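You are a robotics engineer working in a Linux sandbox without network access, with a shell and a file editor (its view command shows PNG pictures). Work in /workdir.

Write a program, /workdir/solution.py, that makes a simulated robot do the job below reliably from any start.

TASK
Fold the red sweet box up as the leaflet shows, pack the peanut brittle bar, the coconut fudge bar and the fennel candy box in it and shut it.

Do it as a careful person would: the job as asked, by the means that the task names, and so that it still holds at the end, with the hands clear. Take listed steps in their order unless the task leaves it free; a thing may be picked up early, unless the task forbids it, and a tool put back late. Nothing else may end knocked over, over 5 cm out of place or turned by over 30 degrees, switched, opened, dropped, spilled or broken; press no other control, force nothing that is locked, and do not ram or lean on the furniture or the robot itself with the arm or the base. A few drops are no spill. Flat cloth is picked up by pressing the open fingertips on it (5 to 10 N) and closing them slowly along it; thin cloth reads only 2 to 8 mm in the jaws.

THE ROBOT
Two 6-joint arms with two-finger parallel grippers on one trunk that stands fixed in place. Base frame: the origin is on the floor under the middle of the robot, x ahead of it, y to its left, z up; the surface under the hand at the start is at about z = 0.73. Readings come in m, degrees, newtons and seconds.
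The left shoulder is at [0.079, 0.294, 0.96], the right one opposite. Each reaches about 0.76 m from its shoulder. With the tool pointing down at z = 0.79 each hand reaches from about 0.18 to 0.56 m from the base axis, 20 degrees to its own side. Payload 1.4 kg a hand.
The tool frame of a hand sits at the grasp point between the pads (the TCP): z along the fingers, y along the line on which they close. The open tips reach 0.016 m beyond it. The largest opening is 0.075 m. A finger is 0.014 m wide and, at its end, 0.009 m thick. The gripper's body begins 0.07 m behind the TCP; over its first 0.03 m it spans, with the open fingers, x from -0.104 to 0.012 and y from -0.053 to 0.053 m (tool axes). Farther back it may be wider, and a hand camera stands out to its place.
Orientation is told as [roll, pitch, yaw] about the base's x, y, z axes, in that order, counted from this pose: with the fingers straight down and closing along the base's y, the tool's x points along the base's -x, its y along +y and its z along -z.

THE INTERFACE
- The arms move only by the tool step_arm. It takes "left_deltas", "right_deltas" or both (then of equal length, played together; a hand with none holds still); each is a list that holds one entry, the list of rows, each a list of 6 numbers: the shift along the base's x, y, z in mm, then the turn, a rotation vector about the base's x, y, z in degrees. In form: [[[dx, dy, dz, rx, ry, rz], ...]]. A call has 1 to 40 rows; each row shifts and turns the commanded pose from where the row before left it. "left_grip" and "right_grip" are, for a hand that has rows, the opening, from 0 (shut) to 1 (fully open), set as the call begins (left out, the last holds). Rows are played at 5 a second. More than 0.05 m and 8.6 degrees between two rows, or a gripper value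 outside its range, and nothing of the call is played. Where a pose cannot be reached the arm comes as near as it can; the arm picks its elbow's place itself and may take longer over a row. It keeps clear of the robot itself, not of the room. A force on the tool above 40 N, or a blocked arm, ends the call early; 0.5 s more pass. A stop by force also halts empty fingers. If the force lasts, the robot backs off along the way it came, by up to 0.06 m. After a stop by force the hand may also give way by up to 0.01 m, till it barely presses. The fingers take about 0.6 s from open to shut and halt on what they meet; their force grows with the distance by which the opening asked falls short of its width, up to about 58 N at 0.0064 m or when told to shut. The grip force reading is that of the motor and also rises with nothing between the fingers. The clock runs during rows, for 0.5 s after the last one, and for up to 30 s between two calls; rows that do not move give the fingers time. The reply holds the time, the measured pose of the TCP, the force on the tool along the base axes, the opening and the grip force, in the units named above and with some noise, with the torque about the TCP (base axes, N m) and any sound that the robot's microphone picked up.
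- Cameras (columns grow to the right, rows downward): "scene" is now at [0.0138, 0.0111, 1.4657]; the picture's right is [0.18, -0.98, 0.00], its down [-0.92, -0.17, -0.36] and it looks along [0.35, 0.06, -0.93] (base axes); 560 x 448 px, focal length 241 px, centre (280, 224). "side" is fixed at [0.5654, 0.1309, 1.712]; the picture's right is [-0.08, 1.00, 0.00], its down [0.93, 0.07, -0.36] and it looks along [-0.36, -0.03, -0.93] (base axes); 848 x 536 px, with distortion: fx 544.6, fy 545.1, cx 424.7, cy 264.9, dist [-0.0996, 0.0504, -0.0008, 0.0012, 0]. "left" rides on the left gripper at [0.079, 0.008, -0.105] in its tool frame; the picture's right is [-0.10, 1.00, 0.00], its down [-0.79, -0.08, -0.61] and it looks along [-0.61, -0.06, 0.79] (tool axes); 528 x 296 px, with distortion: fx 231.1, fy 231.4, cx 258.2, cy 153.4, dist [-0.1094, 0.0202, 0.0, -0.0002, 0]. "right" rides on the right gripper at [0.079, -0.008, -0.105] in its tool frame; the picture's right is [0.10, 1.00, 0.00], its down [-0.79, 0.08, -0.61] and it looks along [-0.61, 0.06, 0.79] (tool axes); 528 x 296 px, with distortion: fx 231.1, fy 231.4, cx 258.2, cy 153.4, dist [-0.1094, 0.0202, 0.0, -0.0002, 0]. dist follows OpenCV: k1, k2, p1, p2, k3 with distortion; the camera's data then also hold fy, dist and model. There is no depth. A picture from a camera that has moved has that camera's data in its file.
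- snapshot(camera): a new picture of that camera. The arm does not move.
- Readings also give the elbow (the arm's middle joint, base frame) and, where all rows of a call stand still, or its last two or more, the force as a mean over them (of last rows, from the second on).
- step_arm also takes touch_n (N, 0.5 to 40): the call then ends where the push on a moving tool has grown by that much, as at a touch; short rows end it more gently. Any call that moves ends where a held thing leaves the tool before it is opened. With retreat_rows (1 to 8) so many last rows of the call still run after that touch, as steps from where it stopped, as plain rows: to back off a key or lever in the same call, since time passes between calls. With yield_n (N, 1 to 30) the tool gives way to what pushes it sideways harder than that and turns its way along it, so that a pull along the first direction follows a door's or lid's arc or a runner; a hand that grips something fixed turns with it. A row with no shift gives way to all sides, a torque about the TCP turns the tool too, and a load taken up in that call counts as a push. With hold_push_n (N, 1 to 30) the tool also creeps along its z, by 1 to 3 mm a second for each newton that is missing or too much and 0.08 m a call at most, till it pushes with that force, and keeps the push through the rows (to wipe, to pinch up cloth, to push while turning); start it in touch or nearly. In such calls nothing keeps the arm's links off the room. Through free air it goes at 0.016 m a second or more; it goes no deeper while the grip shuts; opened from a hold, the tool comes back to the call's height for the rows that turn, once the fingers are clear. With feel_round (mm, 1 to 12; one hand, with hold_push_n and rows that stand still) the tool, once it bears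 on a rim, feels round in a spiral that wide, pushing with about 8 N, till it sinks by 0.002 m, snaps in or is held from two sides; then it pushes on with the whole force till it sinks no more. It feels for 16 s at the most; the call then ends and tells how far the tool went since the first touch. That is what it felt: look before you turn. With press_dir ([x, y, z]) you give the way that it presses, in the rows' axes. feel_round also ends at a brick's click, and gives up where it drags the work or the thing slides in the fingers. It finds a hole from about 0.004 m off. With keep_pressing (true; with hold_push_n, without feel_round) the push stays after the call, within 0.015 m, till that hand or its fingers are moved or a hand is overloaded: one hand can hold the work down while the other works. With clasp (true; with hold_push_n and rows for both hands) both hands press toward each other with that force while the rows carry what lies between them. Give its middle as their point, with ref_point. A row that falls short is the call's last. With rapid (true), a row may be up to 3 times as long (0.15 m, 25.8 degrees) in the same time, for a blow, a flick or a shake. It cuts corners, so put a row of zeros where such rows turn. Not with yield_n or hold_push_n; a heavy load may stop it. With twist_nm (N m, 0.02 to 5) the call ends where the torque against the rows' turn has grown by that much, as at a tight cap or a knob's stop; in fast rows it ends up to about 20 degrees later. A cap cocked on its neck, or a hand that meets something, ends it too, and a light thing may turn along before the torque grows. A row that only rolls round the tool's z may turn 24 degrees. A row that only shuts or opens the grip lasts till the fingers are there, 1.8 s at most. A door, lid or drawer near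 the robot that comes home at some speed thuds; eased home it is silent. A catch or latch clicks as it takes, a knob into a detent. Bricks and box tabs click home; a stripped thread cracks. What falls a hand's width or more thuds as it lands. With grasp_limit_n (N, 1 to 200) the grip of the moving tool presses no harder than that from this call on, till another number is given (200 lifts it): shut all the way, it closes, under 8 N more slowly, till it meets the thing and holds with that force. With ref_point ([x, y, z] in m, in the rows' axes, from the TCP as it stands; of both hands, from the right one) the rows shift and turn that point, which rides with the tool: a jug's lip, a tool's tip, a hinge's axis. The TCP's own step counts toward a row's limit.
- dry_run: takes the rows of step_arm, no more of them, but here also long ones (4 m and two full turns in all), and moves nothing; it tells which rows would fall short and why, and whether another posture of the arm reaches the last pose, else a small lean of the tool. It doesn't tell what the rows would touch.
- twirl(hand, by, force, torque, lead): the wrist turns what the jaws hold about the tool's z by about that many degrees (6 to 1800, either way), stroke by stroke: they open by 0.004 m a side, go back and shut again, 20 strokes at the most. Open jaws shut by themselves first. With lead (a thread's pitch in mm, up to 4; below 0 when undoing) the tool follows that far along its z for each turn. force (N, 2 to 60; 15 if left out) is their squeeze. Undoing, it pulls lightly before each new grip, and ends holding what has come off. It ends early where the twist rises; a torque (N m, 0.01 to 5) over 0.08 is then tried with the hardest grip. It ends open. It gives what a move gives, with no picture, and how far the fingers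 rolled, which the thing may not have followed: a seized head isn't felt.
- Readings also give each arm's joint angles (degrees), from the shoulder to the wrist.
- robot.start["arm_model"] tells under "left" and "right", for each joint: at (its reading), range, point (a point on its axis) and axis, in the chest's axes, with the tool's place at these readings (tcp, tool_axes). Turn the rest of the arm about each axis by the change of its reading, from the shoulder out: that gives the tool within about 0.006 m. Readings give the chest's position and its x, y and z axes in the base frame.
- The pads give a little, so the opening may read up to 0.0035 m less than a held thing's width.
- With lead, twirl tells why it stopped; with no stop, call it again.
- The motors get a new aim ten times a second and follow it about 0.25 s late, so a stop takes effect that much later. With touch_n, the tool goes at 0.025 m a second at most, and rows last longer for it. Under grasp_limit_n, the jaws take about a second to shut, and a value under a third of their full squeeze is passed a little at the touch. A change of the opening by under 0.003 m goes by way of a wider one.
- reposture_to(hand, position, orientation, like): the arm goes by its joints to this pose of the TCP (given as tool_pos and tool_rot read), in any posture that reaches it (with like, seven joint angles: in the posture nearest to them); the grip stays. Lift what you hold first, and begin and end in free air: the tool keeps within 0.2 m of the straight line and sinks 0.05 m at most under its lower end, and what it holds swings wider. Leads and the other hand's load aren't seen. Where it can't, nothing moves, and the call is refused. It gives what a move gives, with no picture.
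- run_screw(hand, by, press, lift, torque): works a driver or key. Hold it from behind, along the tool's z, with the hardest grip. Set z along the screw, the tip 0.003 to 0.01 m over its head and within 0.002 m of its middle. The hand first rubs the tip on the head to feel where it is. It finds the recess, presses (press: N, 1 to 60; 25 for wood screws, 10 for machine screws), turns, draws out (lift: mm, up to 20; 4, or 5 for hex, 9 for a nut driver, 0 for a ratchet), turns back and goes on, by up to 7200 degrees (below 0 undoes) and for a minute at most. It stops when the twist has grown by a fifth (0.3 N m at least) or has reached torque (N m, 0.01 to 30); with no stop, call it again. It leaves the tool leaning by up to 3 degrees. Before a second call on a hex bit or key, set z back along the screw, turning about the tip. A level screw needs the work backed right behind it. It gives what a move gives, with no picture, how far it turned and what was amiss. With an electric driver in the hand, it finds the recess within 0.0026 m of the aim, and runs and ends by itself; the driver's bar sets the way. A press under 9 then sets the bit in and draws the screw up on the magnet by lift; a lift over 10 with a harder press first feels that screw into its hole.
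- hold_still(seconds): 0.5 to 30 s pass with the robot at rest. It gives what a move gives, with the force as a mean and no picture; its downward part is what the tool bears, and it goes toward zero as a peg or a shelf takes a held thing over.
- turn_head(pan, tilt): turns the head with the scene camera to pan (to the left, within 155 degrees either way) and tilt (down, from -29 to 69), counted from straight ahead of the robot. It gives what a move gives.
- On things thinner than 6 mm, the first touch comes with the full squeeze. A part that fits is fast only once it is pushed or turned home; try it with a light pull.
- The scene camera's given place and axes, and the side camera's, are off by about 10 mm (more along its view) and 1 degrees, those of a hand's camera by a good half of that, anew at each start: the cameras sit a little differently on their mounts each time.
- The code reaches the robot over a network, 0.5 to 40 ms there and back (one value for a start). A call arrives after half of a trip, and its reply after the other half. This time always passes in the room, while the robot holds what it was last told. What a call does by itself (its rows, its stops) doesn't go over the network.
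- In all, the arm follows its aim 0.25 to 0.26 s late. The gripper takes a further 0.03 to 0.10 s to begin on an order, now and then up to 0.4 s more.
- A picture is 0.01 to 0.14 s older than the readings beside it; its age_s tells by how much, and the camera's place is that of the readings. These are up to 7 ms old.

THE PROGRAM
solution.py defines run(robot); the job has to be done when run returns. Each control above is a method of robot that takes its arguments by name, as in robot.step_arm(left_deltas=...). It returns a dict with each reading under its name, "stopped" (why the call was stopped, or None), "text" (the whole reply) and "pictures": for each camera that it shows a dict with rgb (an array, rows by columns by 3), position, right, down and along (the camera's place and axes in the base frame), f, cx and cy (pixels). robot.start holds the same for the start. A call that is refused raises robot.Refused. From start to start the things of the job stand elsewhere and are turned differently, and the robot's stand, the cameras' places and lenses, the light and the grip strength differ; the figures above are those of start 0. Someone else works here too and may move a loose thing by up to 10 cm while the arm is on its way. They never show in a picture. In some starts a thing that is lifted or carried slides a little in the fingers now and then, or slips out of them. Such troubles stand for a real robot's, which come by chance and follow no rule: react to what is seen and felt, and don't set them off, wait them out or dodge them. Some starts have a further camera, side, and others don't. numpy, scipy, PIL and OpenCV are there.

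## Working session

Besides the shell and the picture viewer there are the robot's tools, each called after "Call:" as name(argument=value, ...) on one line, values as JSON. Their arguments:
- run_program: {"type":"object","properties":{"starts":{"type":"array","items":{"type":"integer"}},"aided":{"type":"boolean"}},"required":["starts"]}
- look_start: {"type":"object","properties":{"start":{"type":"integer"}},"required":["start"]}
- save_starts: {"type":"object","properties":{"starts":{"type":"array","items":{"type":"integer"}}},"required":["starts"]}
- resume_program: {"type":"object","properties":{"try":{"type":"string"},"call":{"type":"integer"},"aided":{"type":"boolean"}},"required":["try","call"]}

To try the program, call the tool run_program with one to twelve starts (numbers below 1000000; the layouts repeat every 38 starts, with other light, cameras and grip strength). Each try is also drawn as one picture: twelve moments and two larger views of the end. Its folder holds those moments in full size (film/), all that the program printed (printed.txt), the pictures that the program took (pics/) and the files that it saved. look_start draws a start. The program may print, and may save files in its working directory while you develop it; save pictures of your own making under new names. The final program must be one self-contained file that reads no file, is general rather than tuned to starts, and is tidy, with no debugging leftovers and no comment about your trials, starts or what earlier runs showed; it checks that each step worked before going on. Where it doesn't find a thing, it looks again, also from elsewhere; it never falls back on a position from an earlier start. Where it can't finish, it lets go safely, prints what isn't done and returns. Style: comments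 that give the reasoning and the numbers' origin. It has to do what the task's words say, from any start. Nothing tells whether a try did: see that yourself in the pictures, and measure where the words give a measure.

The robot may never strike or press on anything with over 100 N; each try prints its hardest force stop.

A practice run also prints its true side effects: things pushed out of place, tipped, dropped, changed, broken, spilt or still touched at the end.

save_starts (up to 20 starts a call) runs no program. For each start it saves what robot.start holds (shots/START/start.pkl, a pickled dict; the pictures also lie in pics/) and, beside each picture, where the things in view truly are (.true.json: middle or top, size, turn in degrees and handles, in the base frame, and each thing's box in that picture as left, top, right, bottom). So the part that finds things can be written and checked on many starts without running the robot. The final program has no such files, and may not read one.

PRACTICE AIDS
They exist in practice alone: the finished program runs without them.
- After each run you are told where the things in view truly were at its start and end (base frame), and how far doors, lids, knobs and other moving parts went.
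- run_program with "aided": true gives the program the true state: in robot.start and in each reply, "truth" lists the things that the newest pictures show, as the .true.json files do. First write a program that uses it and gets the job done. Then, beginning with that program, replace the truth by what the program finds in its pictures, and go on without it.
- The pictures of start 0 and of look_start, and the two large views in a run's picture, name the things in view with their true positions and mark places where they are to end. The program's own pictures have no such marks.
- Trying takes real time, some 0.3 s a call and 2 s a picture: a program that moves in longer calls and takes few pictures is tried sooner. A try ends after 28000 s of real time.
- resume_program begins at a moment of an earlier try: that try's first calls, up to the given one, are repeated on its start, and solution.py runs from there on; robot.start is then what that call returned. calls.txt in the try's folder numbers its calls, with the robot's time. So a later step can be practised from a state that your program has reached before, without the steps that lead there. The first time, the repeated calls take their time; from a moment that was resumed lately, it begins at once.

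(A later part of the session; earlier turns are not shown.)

```bash
cd /workdir; cat src/40_hand.py
```

```text
# ---------------------------------------------------------------------------------------------------- the hands

TIP = np.array([0, 0, 16.])         # middle of the fingertips, in the tool frame
DOWN = frame(-Y, -X, -Z)            # in the box frame: fingers down, closing along x, the camera toward the front
FLIP = np.diag([1., -1, 1, 1])      # keeps a mirrored tool frame right-handed
OPEN = 75


def finger_points(spacing):
    """Points on the finger at +y when the jaws are shut: a blunt tip, and a gusset that grows toward the tool's -x."""
    zs, backs, thicknesses = np.transpose([(-55, -65, 19), (-40, -52, 19), (-26, -41, 13), (-13, -30, 9),
                                           (0, -19, 9), (8, -11, 9), (16, -5, 9)])
    return np.array([(x, y, z) for z in np.arange(16, -56, -spacing)
                     for back in [np.interp(z, zs, backs)] for x in np.linspace(back, 6, 2 + int((6 - back) / spacing / 2))
                     for y in (0, np.interp(z, zs, thicknesses))])


def block(low, high, spacing):
    """Points on the surface of a cuboid."""
    axes = [np.linspace(a, b, 2 + int((b - a) / spacing)) for a, b in zip(low, high)]
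    points = vector(*np.meshgrid(*axes)).reshape(-1, 3)
    return points[((points == low) | (points == high)).any(1)]


FINGER = finger_points(9)
BODY = block((-104, -53, -100), (12, 53, -70), 22)
WRIST = block((-80, -36, -190), (-10, 36, -125), 40)
CAMERA = put(shift(vector(79, 0, -105)) @ ry(-37.6), block((-21, -21, -25), (21, 21, 0), 30))
BALLS = np.array([(-45, 0, -85, 58), (-45, 0, -125, 52), (-44, 0, -166, 52), (75, 0, -115, 28),
                  (0, 0, 5, 12), (-25, 0, -40, 35)], float)         # the hand in rough: centres and radii


def hand_parts(width):
    finger = FINGER + Y * width / 2
    return [finger, finger * (1, -1, 1), BODY, WRIST, CAMERA]


def tilted(lean, pitch, yaw=0):
    """Tool axes in the box frame: its body leans toward +x and pitches to the front; at yaw 90 the camera is at +x."""
    return ry(lean) @ rx(pitch) @ rz(yaw) @ DOWN


def at(place, turn, point=TIP):
    """The pose with these axes that has a point of the tool at the place."""
    return shift(np.asarray(place, float)) @ turn @ shift(-np.asarray(point, float))


def moved(pose, offset):
    return shift(np.asarray(offset, float)) @ pose


def backed(pose, distance):
    return pose @ shift(-distance * Z)


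def ramp(a, b, count):
    """Evenly spaced values after a, up to b."""
    return np.linspace(a, b, count + 1)[1:]


class Hand(Arm):
    """go and travel take world poses; move and approach take poses in the box frame, mirrored for the left hand."""

    def __init__(self, job, side):
        super().__init__(side, job.robot.start)
        self.job, self.mirror = job, np.diag([side, 1., 1, 1])
        self.flip = EYE if side == RIGHT else FLIP
        self.mount = inv(self.reported) @ camera_pose(job.robot.start['pictures'][self.name])
        self.load = np.zeros((0, 3))                # points of a sweet in the jaws
        self.holding = False                        # whether it holds the box for the other hand

    @property
    def other(self):
        return self.job.hands[-self.side]

    @property
    def angles(self):
        """The box's fold angles as this hand sees them: its own side is the right one."""
        swap = {on_side(name, a): on_side(name, a * self.side) for name in SIDE_PANELS for a in (RIGHT, LEFT)}
        return {name: self.job.angles[swap.get(name, name)] for name in NAMES}

    def expect(self, angles):
        self.job.expect({on_side(name, self.side): angle for name, angle in angles.items()})

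    def world(self, poses, box=None):
        return (self.job.box if box is None else box) @ self.mirror @ poses @ self.flip

    def local(self, poses):
        return self.mirror @ inv(self.job.box) @ poses @ self.flip

    def here(self):
        return self.local(self.pose())

    def there(self):
        return self.local(self.aim)

    def go(self, *poses, grip=None, squeeze=200, force=None, point=TIP, step=30, turn=7, wait=0):
        """Move in straight lines through the poses, by at most step mm and turn degrees a row.

        force is what the given point of the tool presses with at the end; a plain number presses down.
        """
        way, last = [], self.aim
        for pose in np.concatenate([np.reshape(part, (-1, 4, 4)) for part in poses or [last]]):
            change = difference(pose, last)
            way += list(between(last, pose, ramp(0, 1, 1 + int(max(norm(change[:3]) / step, norm(change[3:]) / turn)))))
            last = pose
        if force is None:
            force, point = self.force, self.point
        force = -force * Z if np.isscalar(force) else force
        way += [last] * (int(norm(force - self.force) / 4) - len(way))      # a quicker rise trips the force stop
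        extras = {} if grip is None else {self.name + '_grip': min(grip / OPEN, 1), 'grasp_limit_n': squeeze}
        rows = np.vstack([self.rows(np.array(way), force, np.asarray(point, float)), np.zeros((wait, 6))])
        for first in range(0, len(rows), 40):
            reply = self.job.call('step_arm', **{self.name + '_deltas': [rows[first:first + 40].tolist()]}, **extras)
            if any('out of reach' in key for key in reply):
                self.reset()
                raise Trouble(f'the {self.name} hand fell short')
            if reply['stopped']:
                # Card that slides off a fingertip stops a call too. That is harmless, but both arms go slack.
                holder = self.other.aim, self.other.force, self.other.point
                self.reset()
                self.other.reset()
                if 'left the tool' not in reply['stopped']:
                    raise Trouble(reply['stopped'])
                if self.other.holding:
                    self.other.go(holder[0], force=holder[1], point=holder[2])
                nearest = norm(difference(np.array(way), self.aim) * (1, 1, 1, 3, 3, 3)).argmin()
                return self.go(way[nearest:], grip=grip, squeeze=squeeze, force=force, point=point, step=step, wait=wait)
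        return reply

    def move(self, *poses, force=None, point=TIP, **options):
        if force is not None and not np.isscalar(force):
            force = (self.job.box @ self.mirror)[:3, :3] @ force
        return self.go(*map(self.world, poses), force=force, point=put(self.flip, np.asarray(point, float)), **options)

    def insist(self, point, direction, most=8):
        """Push harder along a direction of the box frame until the point has got to its aim. Returns the push."""
        way = (self.job.box @ self.mirror)[:3, :3] @ direction
        point = put(self.flip, np.asarray(point, float))
        for _ in range(3):
            short = (put(self.aim, point) - put(self.pose(), point)) @ way
            softness = 1000 * DEG * SOFTNESS @ self.torques(self.joints, way, point) ** 2       # mm for each N
            force = self.force + way * short / softness
            if abs(short) < 2.5 or norm(force) > most:
                break
            self.go(force=force, point=point)
        return self.force @ way

    # ---- keeping clear

    def links(self, joints):
        """Points along the arm's middle line, from the elbow to the wrist."""
        pose, _, points = self.forward(joints)
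        nodes = np.stack([points[..., 2, :], points[..., 3, :], put(pose, BALLS[2, :3])], -2)
        return np.array([np.interp((0, .25, .5, .75, 1, 1.5, 2), range(3), row) for row in np.eye(3)]).T @ nodes

    def points(self, poses, width):
        return put(poses, np.vstack([*hand_parts(width), self.load]))

    def bulk(self):
        """The hand and the forearm where they are now, as convex sets of points."""
        links, cube = self.links(self.joints), block((-45,) * 3, (45,) * 3, 99)
        return ([put(self.pose(), part) for part in hand_parts(self.width)]
                + [np.vstack([a + cube, b + cube]) for a, b in zip(links, links[1:])])

    def elbow_room(self, poses):
        """Distance of the hand from the room's things and from the beam that the arms stand on."""
        centres, radii = put(poses, BALLS[:, :3]), BALLS[:, 3]
        beyond = np.maximum((-1000, -420, 95) - centres, centres - (165, 420, 170))     # where the robot refuses to go
        beam = norm(np.maximum(beyond, 0)) + np.minimum(beyond.max(-1), 0) - radii
        return np.minimum(beam, self.job.room.clearance(centres) - radii).min(-1)

    def ease(self, poses):
        """How comfortably the hand has each pose: degrees to a joint's limit, or half the mm to an obstacle."""
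        return np.minimum(self.margin(self.inverse(poses)), self.elbow_room(poses) / 2)

    def clearances(self, joints, width):
        """Distances from the table, the card, the other hand, the room and the other arm, and what is wanted of each."""
        poses = self.true(joints)[0]
        points = self.points(poses, width)
        other = self.other
        hand = cKDTree(other.points(other.pose(), other.width)).query(points, distance_upper_bound=60)[0]
        # The robot itself stops an arm whose middle line comes within 160 mm of the other's.
        arm = cKDTree(other.links(other.joints)).query(self.links(joints))[0] - 160
        found = vector(points[..., 2].min(-1), self.job.card_distance(points).min(-1), np.minimum(hand.min(-1), 60),
                       self.elbow_room(poses), arm.min(-1))
        return found, np.array([45, 22, 30, 15, 12])

    def travel(self, pose, grip=None):
        """Go to a pose through free air, by the joints; where the direct way is not clear, round by sampled points."""
        goal, miss = self.solve(pose)
        if miss > 10:
            raise Trouble(f'the {self.name} arm cannot reach')
        width, ends = self.width if grip is None else grip, np.array([self.planned, goal])
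        at_ends, wanted = self.clearances(ends, width)
        best, options = (-np.inf, None), [ends]
        for attempt in range(12):
            for nodes in options:
                counts = 1 + (np.abs(np.diff(nodes, axis=0)).max(-1) / 4).astype(int)
                path = np.vstack([ramp(a, b, count) for a, b, count in zip(nodes, nodes[1:], counts)])
                tips = put(self.forward(np.vstack([ends[0], path]))[0], TIP)
                gone = np.cumsum(norm(np.diff(tips, axis=0)))[:, None]
                # Near its ends a way may be as tight as they are.
                needed = np.minimum(wanted, np.minimum(at_ends[0] + .25 * gone, at_ends[1] + .25 * (gone[-1] - gone)))
                score = min((self.clearances(path, width)[0] - needed).min(), -2) - len(path) / 50
                best = max(best, (score, path), key=lambda option: option[0])
            if best[0] > -4 - attempt / 2:
                self.go(self.true(best[1])[0], grip=grip, force=0, step=50, turn=8.5)
                if np.abs(self.joints - self.commanded).max() > 4:
                    raise Trouble(f'the {self.name} arm did not arrive')
                return
            options = [np.vstack([ends[0], *self.detours(pose, 40 + 15 * attempt), goal]) for _ in range(10)]
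        raise Trouble(f'the {self.name} hand finds no clear way')

    def detours(self, pose, size):
        """One or two random sets of joint angles above the ends of a way."""
        rng, ends = self.job.rng, (self.aim, pose)
        if rng.random() < .4:
            ends = [self.true((self.planned + self.inverse(pose)) / 2)[0]]
        for end in ends:
            via = moved(backed(end, rng.uniform(0, size)), rng.normal(0, size / 3, 3) + Z * rng.uniform(0, size))
            yield np.clip(self.inverse(via), np.maximum(self.low + 3, (-180, -90, 25, -90, 0, -120)), self.high - 3)

    def retreat(self):
        """Let go of whatever the fingers touch, and draw them back."""
        self.holding, self.load = False, np.zeros((0, 3))
        self.go(force=0)
        self.go(grip=max(self.width + 10, 26), wait=3)
        for back, up in ((50, 15), (25, 40), (0, 50)):
            pose = moved(backed(self.aim, back), up * Z)
            if self.ease(pose) > min(self.ease(self.aim), 2):
                return self.go(pose, step=15)

    def approach(self, pose, grip=None):
        self.travel(self.world(pose), grip)

    def upright(self, places, tilt=0, yaw=0):
        """World poses with the fingertips at the places, the camera toward the shoulder and the fingers tilted outward."""
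        away = places - self.pivots[0]
        return at(places, rz(atan2(away[..., 1], away[..., 0])) @ ry(180 - tilt) @ rz(yaw))

    def park(self):
        """Get out of the other hand's way."""
        poses = self.upright(vector(*np.meshgrid([290, 250, 330], -self.side * np.array([340, 300, 260]), 215)).reshape(-1, 3))
        found, wanted = self.clearances(self.inverse(poses), OPEN)
        pose = poses[np.minimum((found - wanted).min(1), 0).argmax()]
        if norm(put(self.aim, TIP) - put(pose, TIP)) > 20:
            self.travel(pose)

    def clear_way(self):
        if not self.other.holding:
            self.other.park()

    # ---- looking

    def snap(self):
        view = View(self, self.job.call('snapshot', camera=self.name)['pictures'][self.name])
        self.blind = view.border | shadow(self.mount, *hand_parts(OPEN)[:3])
        return view

    def lookouts(self, points, near, far):
        """Random poses with the camera aimed at the points, their joint angles, and the share of the points in view."""
        rng, count = self.job.rng, 4000
        turns = rz(rng.uniform(0, 360, count)) @ ry(180 - 60 * np.sqrt(rng.random(count))) @ rz(rng.uniform(0, 360, count))
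        # The aim lies above the picture's middle, clear of the fingers.
        aims = self.mount @ rx(rng.uniform(0, 22, count)) @ shift(np.outer(rng.uniform(near, far, count), Z))
        poses = shift((points.min(0) + points.max(0)) / 2 - (turns @ aims)[:, :3, 3]) @ turns
        poses = poses[self.ease(poses) > 8][:300]
        joints = self.inverse(poses)
        found, wanted = self.clearances(joints, OPEN)
        poses, joints = (values[(found > wanted + 5).all(1)] for values in (poses, joints))
        return poses, joints, 1 - look_up(self.blind, project(EYE, put(inv(poses @ self.mount), points))).mean(-1)
```

```bash
cd /workdir; cat src/50_sight.py
```

```text
# ---------------------------------------------------------------------------------------------------- pictures

# Only the hand cameras are used: they are the ones that can be tied to the fingertips.
FOCAL, CENTRE, SIZE = 232, np.array([320, 184]), (640, 368)         # the pictures are redrawn without distortion


def camera_pose(picture):
    left, _, right = np.linalg.svd([picture['right'], picture['down'], picture['along']])
    return frame(*(left @ right), 1000 * np.array(picture['position']) - TABLE * Z)


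def project(camera, points):
    local = (points - camera[:3, 3]) @ camera[:3, :3]
    return FOCAL * local[..., :2] / np.maximum(local[..., 2:], 10) + CENTRE


def look_up(image, pixels):
    return image[np.clip(pixels[..., 1] + .5, 0, SIZE[1] - 1).astype(int),
                 np.clip(pixels[..., 0] + .5, 0, SIZE[0] - 1).astype(int)]


def blend(image, pixels):
    return cv2.remap(image, pixels.astype(np.float32), None, cv2.INTER_LINEAR, borderMode=cv2.BORDER_REPLICATE)


def disc(radius):
    return cv2.getStructuringElement(cv2.MORPH_ELLIPSE, (2 * radius + 1, 2 * radius + 1))


def grown(mask, radius):
    return (cv2.dilate if radius > 0 else cv2.erode)(mask.astype(np.uint8), disc(abs(radius))) > 0


def shadow(camera, *parts):
    """The pixels that convex sets of points cover."""
    mask = np.zeros(SIZE[::-1], np.uint8)
    for points in parts:
        points = points[(points - camera[:3, 3]) @ camera[:3, 2] > 10]
        if len(points) > 2:
            cv2.fillConvexPoly(mask, cv2.convexHull(np.rint(8 * project(camera, points)).astype(np.int32)), 1, shift=3)
    return mask > 0


class View:
    """A picture from a hand, with the state of the arms when it was taken."""

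    def __init__(self, hand, picture):
        self.side, self.joints, self.lag, self.width = hand.side, hand.joints, hand.joints - hand.commanded, hand.width
        lens = np.array([[picture['f'], 0, picture['cx'] - .5], [0, picture['fy'], picture['cy'] - .5], [0, 0, 1]])
        ideal = np.array([[FOCAL, 0, CENTRE[0]], [0, FOCAL, CENTRE[1]], [0, 0, 1.]])
        source = cv2.initUndistortRectifyMap(lens, np.array(picture['dist'], float), None, ideal, SIZE, cv2.CV_32FC2)[0]
        self.rgb = cv2.remap(picture['rgb'], source, None, cv2.INTER_CUBIC, borderMode=cv2.BORDER_REPLICATE)
        self.border = ((source < 2) | (source > np.array(picture['rgb'].shape[1::-1]) - 3)).any(-1)
        self.border[[0, -1]] = self.border[:, [0, -1]] = True
        red, green, _ = np.moveaxis(self.rgb.astype(np.float32), -1, 0)
        self.redness = red - 1.1 * green                    # about nought on the table, the fingers and white paper
        self.card = cv2.blur(red - 1.8 * green, (3, 3)) > 4         # the orange and pink wrappers are paler than this
        self.other = hand.other.bulk()
        self.settle(hand)

    def settle(self, hand):
        """Work out where the camera was and what the robot hid, from the hand's present calibration."""
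        self.camera = hand.true(self.joints, self.lag)[0] @ hand.mount
        own = shadow(hand.mount, *hand_parts(self.width)[:3], hand.load)
        self.blind = self.border | grown(own, 3) | grown(shadow(self.camera, *self.other), 4)

    def sees(self, points):
        return ~look_up(self.blind, project(self.camera, points))


def find_edges(image, camera, points, across, reach, floor):
    """How far (in pixels) along each direction the image falls off most sharply, and by what share of its level."""
    steps = np.arange(-reach - 3, reach + 3.1, .5)
    pixel = norm(points - camera[:3, 3]) / FOCAL
    profile = blend(image, project(camera, points[:, None] + across[:, None] * np.outer(pixel, steps)[..., None]))
    drop, steps = profile[:, 2:-6] - profile[:, 6:-2], steps[4:-4]
    share = drop / np.maximum(profile[:, :-8], floor)
    best = (share * np.exp(-(steps / reach) ** 2 / 2)).argmax(1)
    offset = steps[best]
    for _ in range(3):              # the edge is at the middle of the fall
        weight = np.maximum(drop, 1e-3) ** 3 * np.exp(-((steps - offset[:, None]) / 1.6) ** 4)
        offset = weight @ steps / weight.sum(1)
    return offset, share[np.arange(len(best)), best]


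def robust_step(effects, misses, noise, scale, state, spread):
    """The change of a state that best explains the misses, with Cauchy weights and a prior of nought; its covariance."""
    effects, change = effects * spread, np.zeros(len(state))
    for _ in range(5):
        weights = 1 / noise ** 2 / (1 + ((misses - effects @ change) / scale) ** 2)
        normal = effects.T @ (effects * weights[:, None]) + np.eye(len(state))
        change = np.linalg.solve(normal, effects.T @ (weights * misses) - state / spread)
    return change * spread, inv(normal) * np.outer(spread, spread)


def facing(along, sight, outward):
    """Unit vectors square to an edge and to the line of sight, on the outward side."""
    across = unit(np.cross(along, sight))
    return across * np.where(dot(across, outward) < 0, -1, 1)[:, None]


def twist_effects(points, across, centre):
    """How far a shift (mm) and a turn about the centre (degrees) move the points across their edges."""
    return np.hstack([across, np.cross(points - centre, across) * DEG])


def fit_mount(hand, views):
    """The camera's place in the tool frame, from the outlines of the open fingers. Its given place is 5 mm off."""
    outer = [(4.2, 3.3, 15), (6.4, 6.8, -14), (6, 19.1, -42)]       # ridges of the finger at +y, from its pad's plane
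    inner = [(2, .1, 15.1), (-5.2, -.3, 14), (-18.7, 0, 0), (-30.4, .8, -13), (-52.2, 2.1, -38)]
    rows = []
    for side in (1, -1):
        for ridge, outward in ((outer, side), (inner, -side)):
            ridge = (np.array(ridge) + Y * OPEN / 2) * (1, side, 1)
            for a, b in zip(ridge, ridge[1:]):
                count = int(norm(b - a) / 2.5)
                rows += [(a + (b - a) * (i + .5) / count, b - a, Y * outward) for i in range(count)]
    points, along, outward = np.swapaxes(rows, 0, 1)
    across = facing(along, hand.mount[:3, 3] - points, outward)
    dark = -cv2.GaussianBlur(np.mean([np.sqrt(view.rgb + np.float32(4)).sum(-1) for view in views], 0), (0, 0), .8)

    trials = vector(*np.mgrid[-15:16, -15:16, -18:19:3]).reshape(-1, 3) @ hand.mount[:3, :3].T
    inside, outside = (blend(dark, project(hand.mount, points + gap * across + trials[:, None])) for gap in (-.7, .7))
    state = np.r_[trials[np.sqrt(np.maximum(inside - outside, 0)).sum(1).argmax()], 0, 0, 0]
    for reach in (4, 3, 2.5):
        mount = inv(nudge(state)) @ hand.mount
        offset, fall = find_edges(dark, mount, points, across, reach, 1)
        pixel, good = norm(points - mount[:3, 3]) / FOCAL, fall > .6
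        effects = twist_effects(points, across, 0) / pixel[:, None]
        state += robust_step(effects[good], offset[good], .6, .5, state, np.array([6, 6, 6, .45, .45, .45]))[0]
    return inv(nudge(state)) @ hand.mount


# ---------------------------------------------------------------------------------------------------- seeing the box

EDGE_POINTS, EDGE_NORMALS, EDGE_PANELS = edge_samples(6)
# A cut edge shows the card's pale core, so it can be seen against other panels as well.
EDGE_IS_CUT = np.min([SHEET.read(outside, EDGE_POINTS + 2 * EDGE_NORMALS) for outside in OUTSIDE], 0) > 0


def card_hits(eye, targets, poses):
    """For each panel and ray: where the ray meets it (0 at the eye, 1 at the ray's target), or infinity."""
    start, flat = put(inv(poses), eye)[:, None], put(inv(poses), targets)
    along = (CARD / 2 - start[..., 2]) / ((flat - start)[..., 2] + 1e-9)
    spots = start + along[..., None] * (flat - start)
    inside = np.array([SHEET.read(outside, spot) < 0 for outside, spot in zip(OUTSIDE, spots)])
    return np.where(inside & (along > 0), along, np.inf)


def visible_edges(camera, poses):
    """Edge points at which the red should end in a picture, the way out of the red at each, and their panels."""
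    own, eye = poses[EDGE_PANELS], camera[:3, 3]
    points = dot(own[:, :3, :3], EDGE_POINTS[:, None]) + own[:, :3, 3]
    up, outward, sight = own[:, :3, 2], dot(own[:, :3, :3], EDGE_NORMALS[:, None]), eye - points
    points = points + up * np.sign(dot(up, sight))[:, None] * CARD / 2
    across, distance = facing(np.cross(up, outward), sight, outward), norm(sight)
    pixel = distance[:, None] / FOCAL
    within = card_hits(eye, points - 1.5 * pixel * across, poses)
    beyond = card_hits(eye, points + (1 + 2 * pixel) * across, poses)
    covered = np.isfinite(within).any(0)
    within[EDGE_PANELS, np.arange(len(points))] = np.inf
    in_front = np.minimum(within, beyond).min(0) > 1 - 5 / distance
    core_shows = EDGE_IS_CUT & (CARD * dot(outward, unit(sight)) > .8 * pixel[:, 0])
    good = covered & in_front & (np.isinf(beyond).all(0) | core_shows)
    return points[good], across[good], EDGE_PANELS[good]


def crease_effects(poses, points, across, panels):
    """How far a degree at each crease moves the points across their edges."""
    turns = poses @ CREASES @ inv(poses)
    return dot(put(turns, points), across).T * RIDES_ON[panels] * DEG


class Fit:
    """The box's pose and fold angles that best fit the edges in some views, near a guess with the given spreads."""

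    def __init__(self, views, box, angles, box_spread, angle_spread=0, slack=(.8, .15), reaches=(10, 6, 4, 2.5, 2),
                 start=0):
        count = len(NAMES)
        # The state: a nudge of the box, the changes of the angles, and a small nudge for each view's own error.
        spread = np.r_[box_spread, angle_spread + np.zeros(count), np.tile(np.repeat(slack, 3), len(views))] + 1e-4
        state = np.zeros(len(spread))
        state[6:6 + count] = start
        for reach in reaches:
            self.update(box, angles, state)
            rows = []
            for number, view in enumerate(views):
                own = slice(6 + count + 6 * number, 12 + count + 6 * number)
                poses = self.nudged(self.box, state[own]) @ frames(self.angles)
                points, across, panels = visible_edges(view.camera, poses)
                pixel = norm(points - view.camera[:3, 3]) / FOCAL
                seen = view.sees(points + 2 * pixel[:, None] * across) & view.sees(points - 2 * pixel[:, None] * across)
                if seen.any():
                    points, across, panels, pixel = points[seen], across[seen], panels[seen], pixel[seen]
                    offset, fall = find_edges(view.redness, view.camera, points, across, reach, 25)
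                    effects = np.zeros((len(points), len(state)))
                    effects[:, :6] = effects[:, own] = twist_effects(points, across, self.box[:3, 3])
                    effects[:, 6:6 + count] = crease_effects(poses, points, across, panels)
                    good = (fall > .15) & view.sees(points + (offset * pixel)[:, None] * across)
                    rows.append(np.c_[effects, offset * pixel, pixel, good])
            rows = np.vstack(rows or [np.zeros((0, len(state) + 3))])
            self.expected, rows = len(rows), rows[rows[:, -1] > 0]
            misses, pixel = rows[:, -3], rows[:, -2]
            # Neighbouring points err alike, so each counts as no better than a pixel and a millimetre.
            change, self.covariance = robust_step(rows[:, :-3], misses, pixel + 1, pixel * reach / 4, state, spread)
            state += change
            self.matched = (np.abs(misses - rows[:, :-3] @ change) < .6 * pixel + .7).sum()
        self.update(box, angles, state)
        self.share = self.matched / max(self.expected, 1)
        self.surprise = ((state / spread) ** 2).sum()
        self.doubt = dict(zip(NAMES, np.sqrt(np.diag(self.covariance)[6:])))

    @staticmethod
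    def nudged(box, step):
        return moved(nudge(np.r_[0, 0, 0, step[3:]]) @ moved(box, -box[:3, 3]), box[:3, 3] + step[:3])

    def update(self, box, angles, state):
        self.box = self.nudged(box, state[:6])
        self.angles = {name: angles.get(name, 0) + change for name, change in zip(NAMES, state[6:])}


def search_box(views, angles, place, reach, turn):
    """Rough poses, within reach and turn of a place, at which most of the card falls on red; the best first."""
    poses = frames(angles)[EDGE_PANELS]
    probes = (dot(poses[:, :3, :3], (EDGE_POINTS - 6 * EDGE_NORMALS)[:, None]) + poses[:, :3, 3])[::5]
    images = [cv2.GaussianBlur(np.where(view.card, 1., -1) * ~view.blind, (0, 0), 2) for view in views]

    def scan(centre, step, count, yaws):
        offsets = step * vector(*np.mgrid[-count:count + 1, -count:count + 1], 0).reshape(-1, 3)
        for yaw in yaws:
            points = put(lying(*centre + Z * yaw), probes) + offsets[:, None]
            scores = sum(look_up(image, project(view.camera, points)).mean(1) for view, image in zip(views, images))
            yield scores.max(), *(centre + offsets[scores.argmax()] + Z * yaw)

    rough = np.array(list(scan(place, 14, int(reach / 14), np.arange(-turn, turn + 1, 8))))
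    peaks = rough[(rough[:, 0] >= np.roll(rough[:, 0], 1)) & (rough[:, 0] >= np.roll(rough[:, 0], -1))]
    fine = [max(scan(peak[1:], 3.5, 5, np.arange(-8, 9, 2))) for peak in peaks[np.argsort(-peaks[:, 0])[:4]]]
    return [lying(*place) for _, *place in sorted(fine, reverse=True)]


# ---------------------------------------------------------------------------------------------------- table and sweets

FLOOR = Grid((-100, -800), (1000, 800), 4)
# Size and hue of the sweets, the longest first. Hue is the direction of the colour defined below.
SWEETS = {'peanut brittle bar': ((105, 42, 16), -52), 'coconut fudge bar': ((90, 44, 17), 22),
          'fennel candy box': ((70, 46, 18), -135)}


def colours(view, blur=3):
    """log(red / green) and log(blue / green): less the table's, that is free of shadows and colour casts."""
    logs = np.log(cv2.blur(view.rgb.astype(np.float32), (blur, blur)) + 2)
    return logs[..., [0, 2]] - logs[..., 1:2]


def wrapper(name, view, tint):
    """The pixels that have the colour of a sweet's wrapper. Blur makes a colour paler, but keeps its hue."""
    colour = colours(view) - tint
    hue = wrap(atan2(colour[..., 1], colour[..., 0]) - SWEETS[name][1])
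    return (np.abs(hue) < 32) & (norm(colour) > .2) & ~grown(view.card, 3) & ~view.blind


def on_floor(views, images, height=0):
    """The mean of the images over the views that see each cell of the table."""
    total, count = 0, 1e-3
    for view, image in zip(views, images):
        pixels = project(view.camera, FLOOR.points + Z * height)
        seen = ~look_up(view.blind, pixels) & (norm(FLOOR.points - view.camera[:3, 3]) < 700)
        total, count = total + seen * look_up(image, pixels), count + seen
    return total / count


def peaks_of(values, blur, count):
    """Places of the highest hills in a map of the table."""
    values = cv2.GaussianBlur(values, (0, 0), blur / FLOOR.cell)
    tops = (values == cv2.dilate(values, disc(5))) & (values > .3 * values.max())
    return FLOOR.points[tops][np.argsort(-values[tops])[:count]]


def footprint(name, margin=0):
    length, width, _ = SWEETS[name][0]
    return vector([-1, 1, 1, -1], [-1, -1, 1, 1], 0) * (length / 2 + margin, width / 2 + margin, 0)


def solid(name):
    return np.vstack([footprint(name), footprint(name) + Z * SWEETS[name][0][2]])


def sweet_distance(name, pose, points):
    size = np.array(SWEETS[name][0])
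    return norm(np.maximum(np.abs(put(inv(pose), points) - Z * size / 2) - size / 2, 0))


def find_sweet(name, views, tints, base=0):
    """Where a sweet may lie, base mm over the table: pairs of a doubt in mm and a pose, the best first.

    The wrapper's colour runs round the label, so the hull of a patch of that colour is the sweet's silhouette.
    """
    (length, width, height), found = SWEETS[name][0], []
    ways = vector(cos(np.arange(0, 360, 10)), sin(np.arange(0, 360, 10))).T
    for view in views:
        eye, patches = view.camera[:3, 3], grown(grown(wrapper(name, view, tints[view.side]), 3), -3)
        for outline in cv2.findContours(patches.astype(np.uint8), cv2.RETR_EXTERNAL, cv2.CHAIN_APPROX_SIMPLE)[0]:
            hull = cv2.convexHull(outline)[:, 0]
            rays = unit(np.c_[(hull - CENTRE) / FOCAL, np.ones(len(hull))]) @ view.camera[:3, :3].T
            if rays[:, 2].max() > -.3:                      # too slanting a sight
                continue
            spots = eye + rays * (base + height / 2 - eye[2]) / rays[:, 2:]
            centre, sides, yaw = cv2.minAreaRect(spots[:, :2].astype(np.float32))
            if not .6 < sides[0] * sides[1] / length / width < 3.5:
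                continue
            pixel, extents = norm(spots.mean(0) - eye) / FOCAL, (hull @ ways).max(0)

            def misses(place):
                seen = project(view.camera, put(lying(*place), solid(name)) + base * Z)
                return pixel * ((seen @ ways).max(0) - extents)

            fit = min((least_squares(misses, (*centre, yaw + turn), loss='soft_l1', max_nfev=15) for turn in (0, 90)),
                      key=lambda fit: fit.cost)
            if np.abs(fit.fun).mean() < 2 + pixel:
                found.append((np.abs(fit.fun).mean() + 2 * pixel, moved(lying(*fit.x), base * Z)))
    return sorted(found, key=lambda option: option[0])


class Room:
    """Where the table is, and how far it is from there to anything that stands on it or behind it."""

    def __init__(self):
        self.free = 450 - norm(FLOOR.points)            # until it has been seen: nothing tall stands this near
        self.table = self.free

    def survey(self, views, tints, outlines):
        """The outlines are those of the job's own things, which hide free table."""
        bare = [norm(colours(view, 5) - tints[view.side]) < .07 for view in views]
        known = FLOOR.fill(*outlines)
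        table = grown(grown((on_floor(views, bare) > .3) | grown(known, 3), 1), -3)
        pieces = cv2.connectedComponents(table.astype(np.uint8))[1]
        table = grown(pieces == np.bincount(pieces[known & table]).argmax(), 2)
        # Between the robot and the table's near edge there is nothing to hit.
        behind_edge = np.any([FLOOR.read(table, FLOOR.points * share) for share in np.linspace(.2, 1, 60)], 0)
        self.table = -FLOOR.distance(table)
        self.free = -FLOOR.distance(table | (~behind_edge & (norm(FLOOR.points) < 450)))

    def clearance(self, points):
        """The leaflet leans back, so there is more room higher up."""
        shrink = 1 - .4 * points[..., 2] / np.maximum(norm(points[..., :2]), 200)
        return FLOOR.read(self.free, points * shrink[..., None])
```

```bash
cd /workdir; cat src/60_job.py src/70_place.py
```

```text
# ---------------------------------------------------------------------------------------------------- knowing the scene

BOX_SPREAD = np.array([8, 8, .7, .4, .4, 4])        # how far a step may shift and turn the box unawares


class Job:
    def __init__(self, robot):
        self.robot, self.rng = robot, np.random.default_rng(1)
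        self.hands = {side: Hand(self, side) for side in (RIGHT, LEFT)}
        self.room, self.tints, self.sweets = Room(), {}, {}
        self.box, self.angles = None, dict.fromkeys(NAMES, 0.)
        self.changed = {}                   # creases worked on since the last look, with the angles that they had
        self.fresh = False                  # whether nothing has been touched since the last look
        self.locked, self.packed = [], []   # sides whose tabs have clicked; sweets that are in the box

    def call(self, control, **arguments):
        try:
            reply = getattr(self.robot, control)(**arguments)
        except self.robot.Refused as refusal:
            raise Trouble(f'{control} was refused: {refusal}')
        if control != 'snapshot':
            for hand in self.hands.values():
                hand.read(reply)
        return reply

    def wait(self, seconds):
        self.call('hold_still', seconds=seconds)

    def free_hands(self):
        return [hand for hand in self.hands.values() if not hand.holding]

    def let_go(self):
        for hand in self.hands.values():
            if hand.holding:
                hand.retreat()

    def recover(self):
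        """Get both hands clear after a trouble. Near each other the arms cut rows short unsaid, so they start afresh."""
        self.fresh = False
        for hand in sorted(self.hands.values(), key=lambda hand: hand.holding):
            for _ in range(2):
                try:
                    if hand.holding or hand.force.any() or (hand.clearances(hand.joints[None], hand.width)[0] < 20).any():
                        hand.retreat()
                    pose = hand.reported
                    self.call('reposture_to', hand=hand.name, position=((pose[:3, 3] + TABLE * Z) / 1000).tolist(),
                              orientation=Rotation.from_matrix((pose @ ry(180))[:3, :3]).as_euler('xyz', True).tolist())
                    hand.reset()
                    break
                except Trouble as trouble:
                    print('while backing off:', trouble)

    def card_distance(self, points):
        distance = np.full(points.shape[:-1], 60.)
        if self.box is not None:
            local, extent = put(inv(self.box), points), corners(self.angles)
            near = ((local > extent.min(0) - 40) & (local < extent.max(0) + 40)).all(-1)
            distance[near] = np.minimum(card_distance(local[near], self.angles), 60)
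        return distance

    def survey(self):
        """Look over the table, calibrate both arms on the flat blank, and map the free table and the sweets."""
        self.box, views = None, []
        for hand in self.hands.values():
            hand.go(grip=OPEN, wait=3)
            views.append(hand.snap())
        for hand in self.hands.values():
            for x, y, tilt in ((370, 220, 25), (290, 190, 0), (225, 300, -8), (250, 410, 12)):
                hand.travel(hand.upright(vector(x, -hand.side * y, 225), tilt))
                views.append(hand.snap())
            own = [view for view in views if view.side == hand.side]
            hand.mount = fit_mount(hand, own)
            for view in own:
                view.settle(hand)
        self.box = self.find_blank(views)
        sightings = [sighting for view in views for sighting in self.sight_blank(view)]
        for hand in self.hands.values():
            self.calibrate(sightings)
            hand.other.park()
            for pose in self.spread_lookouts(hand, [view.joints for view, *_ in sightings if view.side == hand.side]):
                hand.travel(pose)
                views.append(hand.snap())
                sightings += self.sight_blank(views[-1])
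        self.calibrate(sightings, check=True)
        for view in views:
            view.settle(self.hands[view.side])
        ring = put(self.box, SHEET.points[np.abs(np.min(OUTSIDE, 0) - 20) < 1])
        for side in self.hands:
            self.tints[side] = np.median(np.vstack([look_up(colours(view), project(view.camera, ring[view.sees(ring)]))
                                                    for view in views if view.side == side]), 0)
        for name in SWEETS:
            found = find_sweet(name, views, self.tints)
            self.sweets[name] = found[0][1] if found else None
            if not found or found[0][0] > 8:
                self.spot(name)
        self.room.survey(views, self.tints, [put(self.box, outline) for outline in OUTLINES]
                         + [put(pose, footprint(name)) for name, pose in self.sweets.items()])
        self.fresh = True

    @staticmethod
    def fit_blank(view, guesses):
        """The flat blank as an arm sees it before calibration, when it may be 40 mm and 6 degrees off."""
        fits = [Fit([view], guess, {}, (40, 40, 25, 5, 5, 8), slack=(0, 0), reaches=(22, 16, 10, 6, 4, 2.5, 2))
                for guess in guesses]
        return [fit for fit in fits if fit.share > .75 and fit.matched > 70]

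    def find_blank(self, views):
        reds = on_floor(views, [view.card for view in views])
        for peak in peaks_of(reds, 80, 2):
            around = peak + block((-150, -150, 0), (150, 150, 1), 30)
            for view in sorted(views, key=lambda view: -view.sees(around).sum())[:4]:
                fits = self.fit_blank(view, search_box([view], {}, peak, 130, 180))
                if fits:
                    return lying(*place_of(max(fits, key=lambda fit: fit.matched).box))
        raise Trouble('the flat blank is not to be seen')

    def sight_blank(self, view):
        """The blank's pose in the camera's frame and the weight that it deserves, if the view shows it well."""
        fits = (self.fit_blank(view, [self.box])
                or self.fit_blank(view, search_box([view], {}, place_of(self.box), 90, 16)[:1]))
        floor = np.diag(np.repeat([.6, .12], 3) ** 2)       # what the arm model leaves unexplained
        return [(view, inv(view.camera) @ fit.box, inv(np.linalg.cholesky(fit.covariance[:6, :6] + floor)))
                for fit in fits]

    def spread_lookouts(self, hand, visited):
        """Lookouts on the blank with the joints as far apart as can be, in the order of a short round."""
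        poses, joints, shares = hand.lookouts(put(self.box, EDGE_POINTS[::6]), 270, 420)
        if len(poses) < 20:
            raise Trouble(f'the {hand.name} hand cannot get a look at the blank')
        chosen = []
        for _ in range(8):
            novelty = norm(joints[:, None] - np.vstack([hand.joints, *visited, *joints[chosen]])).min(1)
            chosen.append((novelty * np.minimum(shares, .7) ** 4).argmax())
        last = hand.joints
        while chosen:
            nearest = chosen.pop(np.abs(joints[chosen] - last).max(1).argmin())
            last = joints[nearest]
            yield poses[nearest]

    def calibrate(self, sightings, check=False):
        """Find the errors of both arms, and the blank's place, that make all sightings of the blank agree."""
        groups = {side: [np.array(column) for column in zip(*[(view.joints, view.lag, seen, weight)
                                                              for view, seen, weight in sightings if view.side == side])]
                  for side in self.hands}

        def misses(state):
            for (side, hand), errors in zip(self.hands.items(), state[:36].reshape(2, 18)):
                if groups[side]:
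                    joints, lags, seen, weights = groups[side]
                    blank = hand.true(joints, lags, ERROR_MEAN + ERROR_SPREAD * errors)[0] @ hand.mount @ seen
                    yield dot(weights, difference(blank, lying(*state[36:]))[:, None])

        state = least_squares(lambda state: np.r_[np.vstack([*misses(state)]).ravel(), state[:36]],
                              np.r_[np.zeros(36), place_of(self.box)], loss='soft_l1', f_scale=2, max_nfev=20).x
        agreeing = [(norm(miss) < 6).sum() for miss in misses(state)]
        if check and (len(agreeing) < 2 or min(agreeing) < 6 or sum(agreeing) < .8 * len(sightings)):
            raise Trouble('the sightings of the blank disagree')
        self.box = lying(*state[36:])
        for hand, errors in zip(self.hands.values(), state[:36].reshape(2, 18)):
            hand.errors = ERROR_MEAN + ERROR_SPREAD * errors
            hand.aim = hand.true(hand.planned, -hand.lead)[0]

    # ---- following the box as it is folded

    def expect(self, angles):
        self.changed = {name: self.angles[name] for name in angles} | self.changed
        self.angles, self.fresh = self.angles | angles, False

    def spreads(self):
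        """How far each crease may be from where it is thought to be."""
        fixed = [on_side(name, side) for side in self.locked for name in SIDE_PANELS if name != 'wing']
        return np.array([15 if name in self.changed else 1 if name in fixed else 5 for name in NAMES])

    def best_lookout(self, hand, known):
        """The lookout that tells most about what is least known, and what would then be known (an inverse covariance)."""
        poses, joints, shares = hand.lookouts(put(self.box, corners(self.angles)), 190, 340)
        effort = np.abs(joints - hand.joints).max(1) / 100
        panels, other, options = self.box @ frames(self.angles), hand.other.bulk(), []
        wanted = np.r_[.7, .7, 9, 9, 9, .3, np.full(len(NAMES), 1.5)]
        for i in np.argsort(effort / 4 - shares)[:30]:
            camera = poses[i] @ hand.mount
            points, across, numbers = visible_edges(camera, panels)
            effects = np.c_[twist_effects(points, across, self.box[:3, 3]), crease_effects(panels, points, across, numbers)]
            effects /= 1 + norm(points - camera[:3, 3])[:, None] / FOCAL
            effects = effects[~look_up(hand.blind | shadow(camera, *other), project(camera, points))]
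            then = known + effects.T @ effects
            options.append((np.log1p(np.diag(inv(then)) / wanted ** 2).sum() + effort[i], i, then))
        if not options:
            raise Trouble(f'the {hand.name} hand cannot get a look at the box')
        _, i, known = min(options)
        return poses[i], known

    def look(self):
        """Measure the box's place and folds; with more pictures, and a wider search, until the fit is a good one."""
        if self.fresh:
            return
        hand = min(self.free_hands(), key=lambda hand: norm(put(inv(self.box) @ hand.aim, TIP)))
        hand.clear_way()
        known, views = np.diag(1 / np.r_[BOX_SPREAD, self.spreads()] ** 2), []
        for count in range(1, 6):
            pose, known = self.best_lookout(hand, known)
            hand.travel(pose, OPEN)
            views.append(hand.snap())
            fit = self.track(views) if count > 1 else None
            if fit:
                self.box, self.angles = lying(*place_of(fit.box)), fit.angles
                self.changed, self.fresh = {}, True
                return
        raise Trouble('the box does not look as it should')

    def track(self, views):
        fit = Fit(views, self.box, self.angles, BOX_SPREAD, self.spreads())
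        return fit if fit.share > .6 else None

    # ---- finding the sweets

    def look_at(self, place, hands):
        """A picture of a place on the table from close by and from well above."""
        options = []
        for hand in hands:
            poses, joints, shares = hand.lookouts(place + block((-70, -70, 0), (70, 70, 1), 50), 200, 340)
            sights = unit((poses @ hand.mount)[:, :3, 3] - place)
            options += zip(shares + sights[:, 2] - np.abs(joints - hand.joints).max(1) / 400, [hand] * len(poses), poses)
        if not options:
            return []
        _, hand, pose = max(options, key=lambda option: option[0])
        hand.clear_way()
        hand.travel(pose, OPEN)
        return [hand.snap()]

    def spot(self, name):
        """Find a sweet: where it was last seen, else in the box, else all over the table. Any find is looked at closely."""
        places = [self.box[:3, 3], *vector([350, 480, 330, 500, 330, 350, 480], [280, 130, 80, -80, 450, -280, 330], 0)]
        if self.sweets[name] is not None:
            places.insert(0, self.sweets[name][:3, 3])
        for _ in range(12):
            if places:
                place = places.pop(0)
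                found = find_sweet(name, self.look_at(place, self.free_hands()), self.tints)
                if found and found[0][0] < 6.5 and norm(found[0][1][:3, 3] - place) < 110:
                    self.sweets[name] = found[0][1]
                    return
                places[:0] = [pose[:3, 3] for _, pose in found[:1]]
        raise Trouble(f'the {name} is not to be seen')
# ---------------------------------------------------------------------------------------------------- moving the box

def pinch(name, angles, spot, turn, point=TIP):
    """The pose that pinches a panel; the spot and the tool's axes are given as on the flat blank."""
    return panel(name, angles) @ at((*spot, CARD / 2), turn, point)


def front_grip(angle=90):
    """The grip that holds and carries the box: on its front wall, leaning away from the other hand."""
    return pinch('front', {'front': angle}, (50, -103), rx(90) @ tilted(45, 0, 90))


PLACES = vector(*np.mgrid[270:560:15, -280:281:20, -204:25:6]).reshape(-1, 3)
AMPLE = 12                  # degrees of ease beyond which one place for the box is as good as another


def rate(job, places, needs):
    """How well each place of the box (x, y, yaw) suits the poses that the hands need, as their least ease."""
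    boxes = lying(*places.T)
    ease = np.minimum(FLOOR.read(job.room.table, put(boxes, OUTLINES[0])).min(-1), 2 * AMPLE) / 2
    ease = np.minimum(ease, job.room.clearance(put(boxes, corners(job.angles))).min(-1) / 3)
    for hand, poses in needs.items():
        for pose in poses:
            left = ease > -8
            world = hand.world(pose, boxes[left])
            ease[left] = np.minimum(ease[left], hand.ease(world))
            if put(pose, TIP)[2] < 5:                       # these fingertips have to stand on the table
                ease[left] = np.minimum(ease[left], FLOOR.read(job.room.table, put(world, TIP)) / 3)
    if len(needs) == 1 and job.angles['front'] > 60:        # some hand has to be able to fetch the box from there
        left = ease > -8
        ease[left] = np.minimum(ease[left], np.max([hand.ease(hand.world(front_grip(), boxes[left]))
                                                    for hand in job.hands.values()], 0))
    if len(needs) == 2:
        left = ease > -8
        one, other = ([hand.links(hand.inverse(hand.world(pose, boxes[left])))[:, ::2] for pose in poses]
                      for hand, poses in needs.items())
        gap = np.min([norm(a[:, :, None] - b[:, None]).min((1, 2)) for a in one for b in other], 0)
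        ease[left] = np.minimum(ease[left], (gap - 160) / 2)
    return ease


def effort(job, places):
    return norm(places[..., :2] - job.box[:2, 3]) / 100 + np.abs(wrap(places[..., 2] - place_of(job.box)[2])) / 30


def best_place(job, choices):
    """Among places and choices of needs, the pair that suits best. The box is not moved for a small gain."""
    places = np.vstack([place_of(job.box), PLACES])
    scores = np.array([rate(job, places, needs) for needs in choices]) - effort(job, places)
    scores[:, 0] += AMPLE * (scores[:, 0] > 5)
    choice, i = np.unravel_index(scores.argmax(), scores.shape)
    return places[i], choices[choice]


def way_to(job, place, count=12):
    change = place - place_of(job.box)
    return place_of(job.box) + np.outer(ramp(0, 1, count), (*change[:2], wrap(change[2])))


def carry(hand, places, force):
    """Slide the box over the table by the panel in the jaws."""
    boxes = lying(*places.T)
    hand.go(boxes @ inv(hand.job.box) @ hand.aim, force=force, step=18, turn=5)
    hand.job.box, hand.job.fresh = boxes[-1], False


def hold(hand):
    job = hand.job
    if hand.holding:
        return
    job.let_go()
    job.look()
    hand.clear_way()
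    pose = front_grip(hand.angles['front'])
    hand.approach(moved(backed(pose, 50), 25 * Z), 34)
    job.fresh, hand.holding = False, True
    hand.move(backed(pose, 30), pose, step=15)
    hand.move(grip=0, wait=3)
    if not .8 < hand.width < 6:
        raise Trouble('the jaws missed the front wall')
    hand.move(front_grip(), force=5)
    job.angles['front'] = 90


def bring(job, place):
    """Carry the box to a place by its front wall, changing hands where one cannot go on."""
    for _ in range(3):
        if effort(job, place) < .15:
            return
        way = np.vstack([place_of(job.box), way_to(job, place)])

        def reach(hand):
            ease = hand.ease(hand.world(front_grip(), lying(*way.T)))
            return np.cumprod(ease > 2).sum(), hand.holding, ease.min()

        hand = max(job.hands.values(), key=reach)
        count = reach(hand)[0]
        if count < 2:
            raise Trouble('neither hand can carry the box')
        hold(hand)
        carry(hand, way_to(job, way[count - 1]), 5)


def arrange(job, poses, sides=(RIGHT, LEFT), held=False):
    """Put the box where one hand can take these poses, with the other holding it if need be. Returns that hand."""
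    hands = [job.hands[side] for side in sides]
    place, needs = best_place(job, [{hand: poses} | ({hand.other: [front_grip()]} if held else {}) for hand in hands])
    hand = next(iter(needs))
    make_way(job, lying(*way_to(job, place).T), needs)
    bring(job, place)
    if held:
        hold(hand.other)
        hand.other.move(force=8)
    else:
        job.let_go()
    job.look()
    hand.clear_way()
    return hand


# ---- The flat blank offers nothing to grip, so a fingertip on the table shoves its edge.

GYRATION = 150              # friction resists the blank's turning as if it all acted this far from its middle


def list_shoves():
    """For pushes square to the blank's straight edges: the fingertip's spot, its direction, and the blank's motions."""
    outside = np.min(OUTSIDE, 0)
    points, normals = (values[EDGE_IS_CUT][::3] for values in (EDGE_POINTS * (1, 1, 0), EDGE_NORMALS))
    tangents = np.cross(normals, Z)
    good = np.all([SHEET.read(outside, points + 17 * normals) > 14]
                  + [np.abs(SHEET.read(outside, points + along * tangents)) < 2 for along in (-12, 12)], 0)
    for point, normal in zip(points[good], normals[good]):
        for direction in put(rz([-12, 0, 12]), -normal):
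            turning = np.cross(point - MIDDLE, direction)[2] / GYRATION ** 2 + 1e-6
            pivot = twist(Z, MIDDLE + np.cross(Z, direction) / turning)
            for length in (15, 30, 50, 75, 110):
                yield point + 8 * normal, direction, screw(pivot, np.linspace(0, length, 8) * turning / DEG)


def shove_poses(hand, places, directions):
    """Poses for a fingertip at the places, and their ease. Tilted into its push, a fingertip rides over the card."""
    away = (places - hand.pivots[0]) * (1, 1, 0)
    tilt = np.clip((norm(away).max(-1) - 420) / 4.5, 0, np.where(dot(unit(away[:, 0]), directions) < .2, 30, 6))
    poses = np.array([hand.upright(places + Z * 5 * sin(tilt)[:, None, None], tilt[:, None], yaw) for yaw in (0, 70, -70)])
    ease = np.minimum(hand.ease(poses[:, :, ::4]), FLOOR.read(hand.job.room.table, places[:, ::4]) / 3).min(-1)
    best = np.minimum(ease, 8).argmax(0), np.arange(len(places))
    return poses[best], ease[best]


def shove(job, goals):
    """One push toward the nearest of the goal places, chosen by looking two pushes ahead."""
    def coordinates(boxes):
        return np.concatenate([put(boxes, MIDDLE)[..., :2], GYRATION * boxes[..., :2, 0]], -1)

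    tree = cKDTree(coordinates(lying(*goals.T)))
    spots, directions, motions = map(np.array, zip(*list_shoves()))
    boxes = job.box @ motions
    ways = dot(boxes[..., :3, :3], spots[:, None, None]) + boxes[..., :3, 3]
    directions = directions @ job.box[:3, :3].T
    ways = np.concatenate([ways[:, :1] - 9 * directions[:, None], ways], 1)
    plans = {hand: shove_poses(hand, ways, directions) for hand in job.hands.values()}
    ease = np.max([ease for _, ease in plans.values()], 0)
    room = job.room.clearance(put(boxes[:, ::7], corners({}))).min(-1)
    table = FLOOR.read(job.room.table, put(boxes[:, ::7], MIDDLE))
    allowed = np.flatnonzero((ease > 4) & (room[:, 1] >= np.minimum(room[:, 0], 30))
                             & (table[:, 1] >= np.minimum(table[:, 0], 70)))
    if not len(allowed):
        raise Trouble('the blank cannot be shoved')
    left = tree.query(coordinates(boxes[allowed, -1]))[0]
    costs = {}
    for i, distance in sorted(zip(allowed, left), key=lambda option: option[1])[:120]:
        next_spots = put(boxes[i, -1], spots)
        near = np.min([norm(next_spots - hand.pivots[0] * (1, 1, 0)) for hand in plans], 0) < 460
        near &= (next_spots[:, 0] > 250) & (FLOOR.read(job.room.table, next_spots) > 20)
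        then = tree.query(coordinates(boxes[i, -1] @ motions[near, -1]))[0].min(initial=np.inf)
        costs[i] = min(distance, then + 15) + .3 * distance + .03 * norm(ways[i, -1] - ways[i, 0])
    i = min(costs, key=costs.get)
    hand = max(plans, key=lambda hand: plans[hand][1][i])
    poses = plans[hand][0][i]
    if make_way(job, boxes[i], {}, ways[i]):
        return
    hand.clear_way()
    hand.travel(moved(poses[0], 30 * Z), 0)
    job.fresh = False
    hand.go(moved(poses[0], 2 * Z), step=10)
    hand.go(poses[0], force=.3)             # pressed any harder, the fingertip sticks to the table
    hand.go(poses[1:], step=12)
    job.box = boxes[i, -1]
    hand.go(moved(poses[-1], 35 * Z - 5 * directions[i]), force=0, step=12)


def lay_out(job, poses):
    """The hand that can take these poses at the flat blank; if neither can, None, after a shove toward a better place."""
    choices = [{hand: poses} for hand in job.hands.values()]
    places = np.vstack([place_of(job.box), PLACES])
    scores = np.array([rate(job, places, needs) for needs in choices])
    if scores[:, 0].max() < min(scores.max() - 4, 5):
        return shove(job, places[scores.max(0) > min(scores.max() - 1.5, 10)])
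    needs = choices[scores[:, 0].argmax()]
    if not make_way(job, job.box[None], needs):
        hand = next(iter(needs))
        hand.clear_way()
        return hand
```

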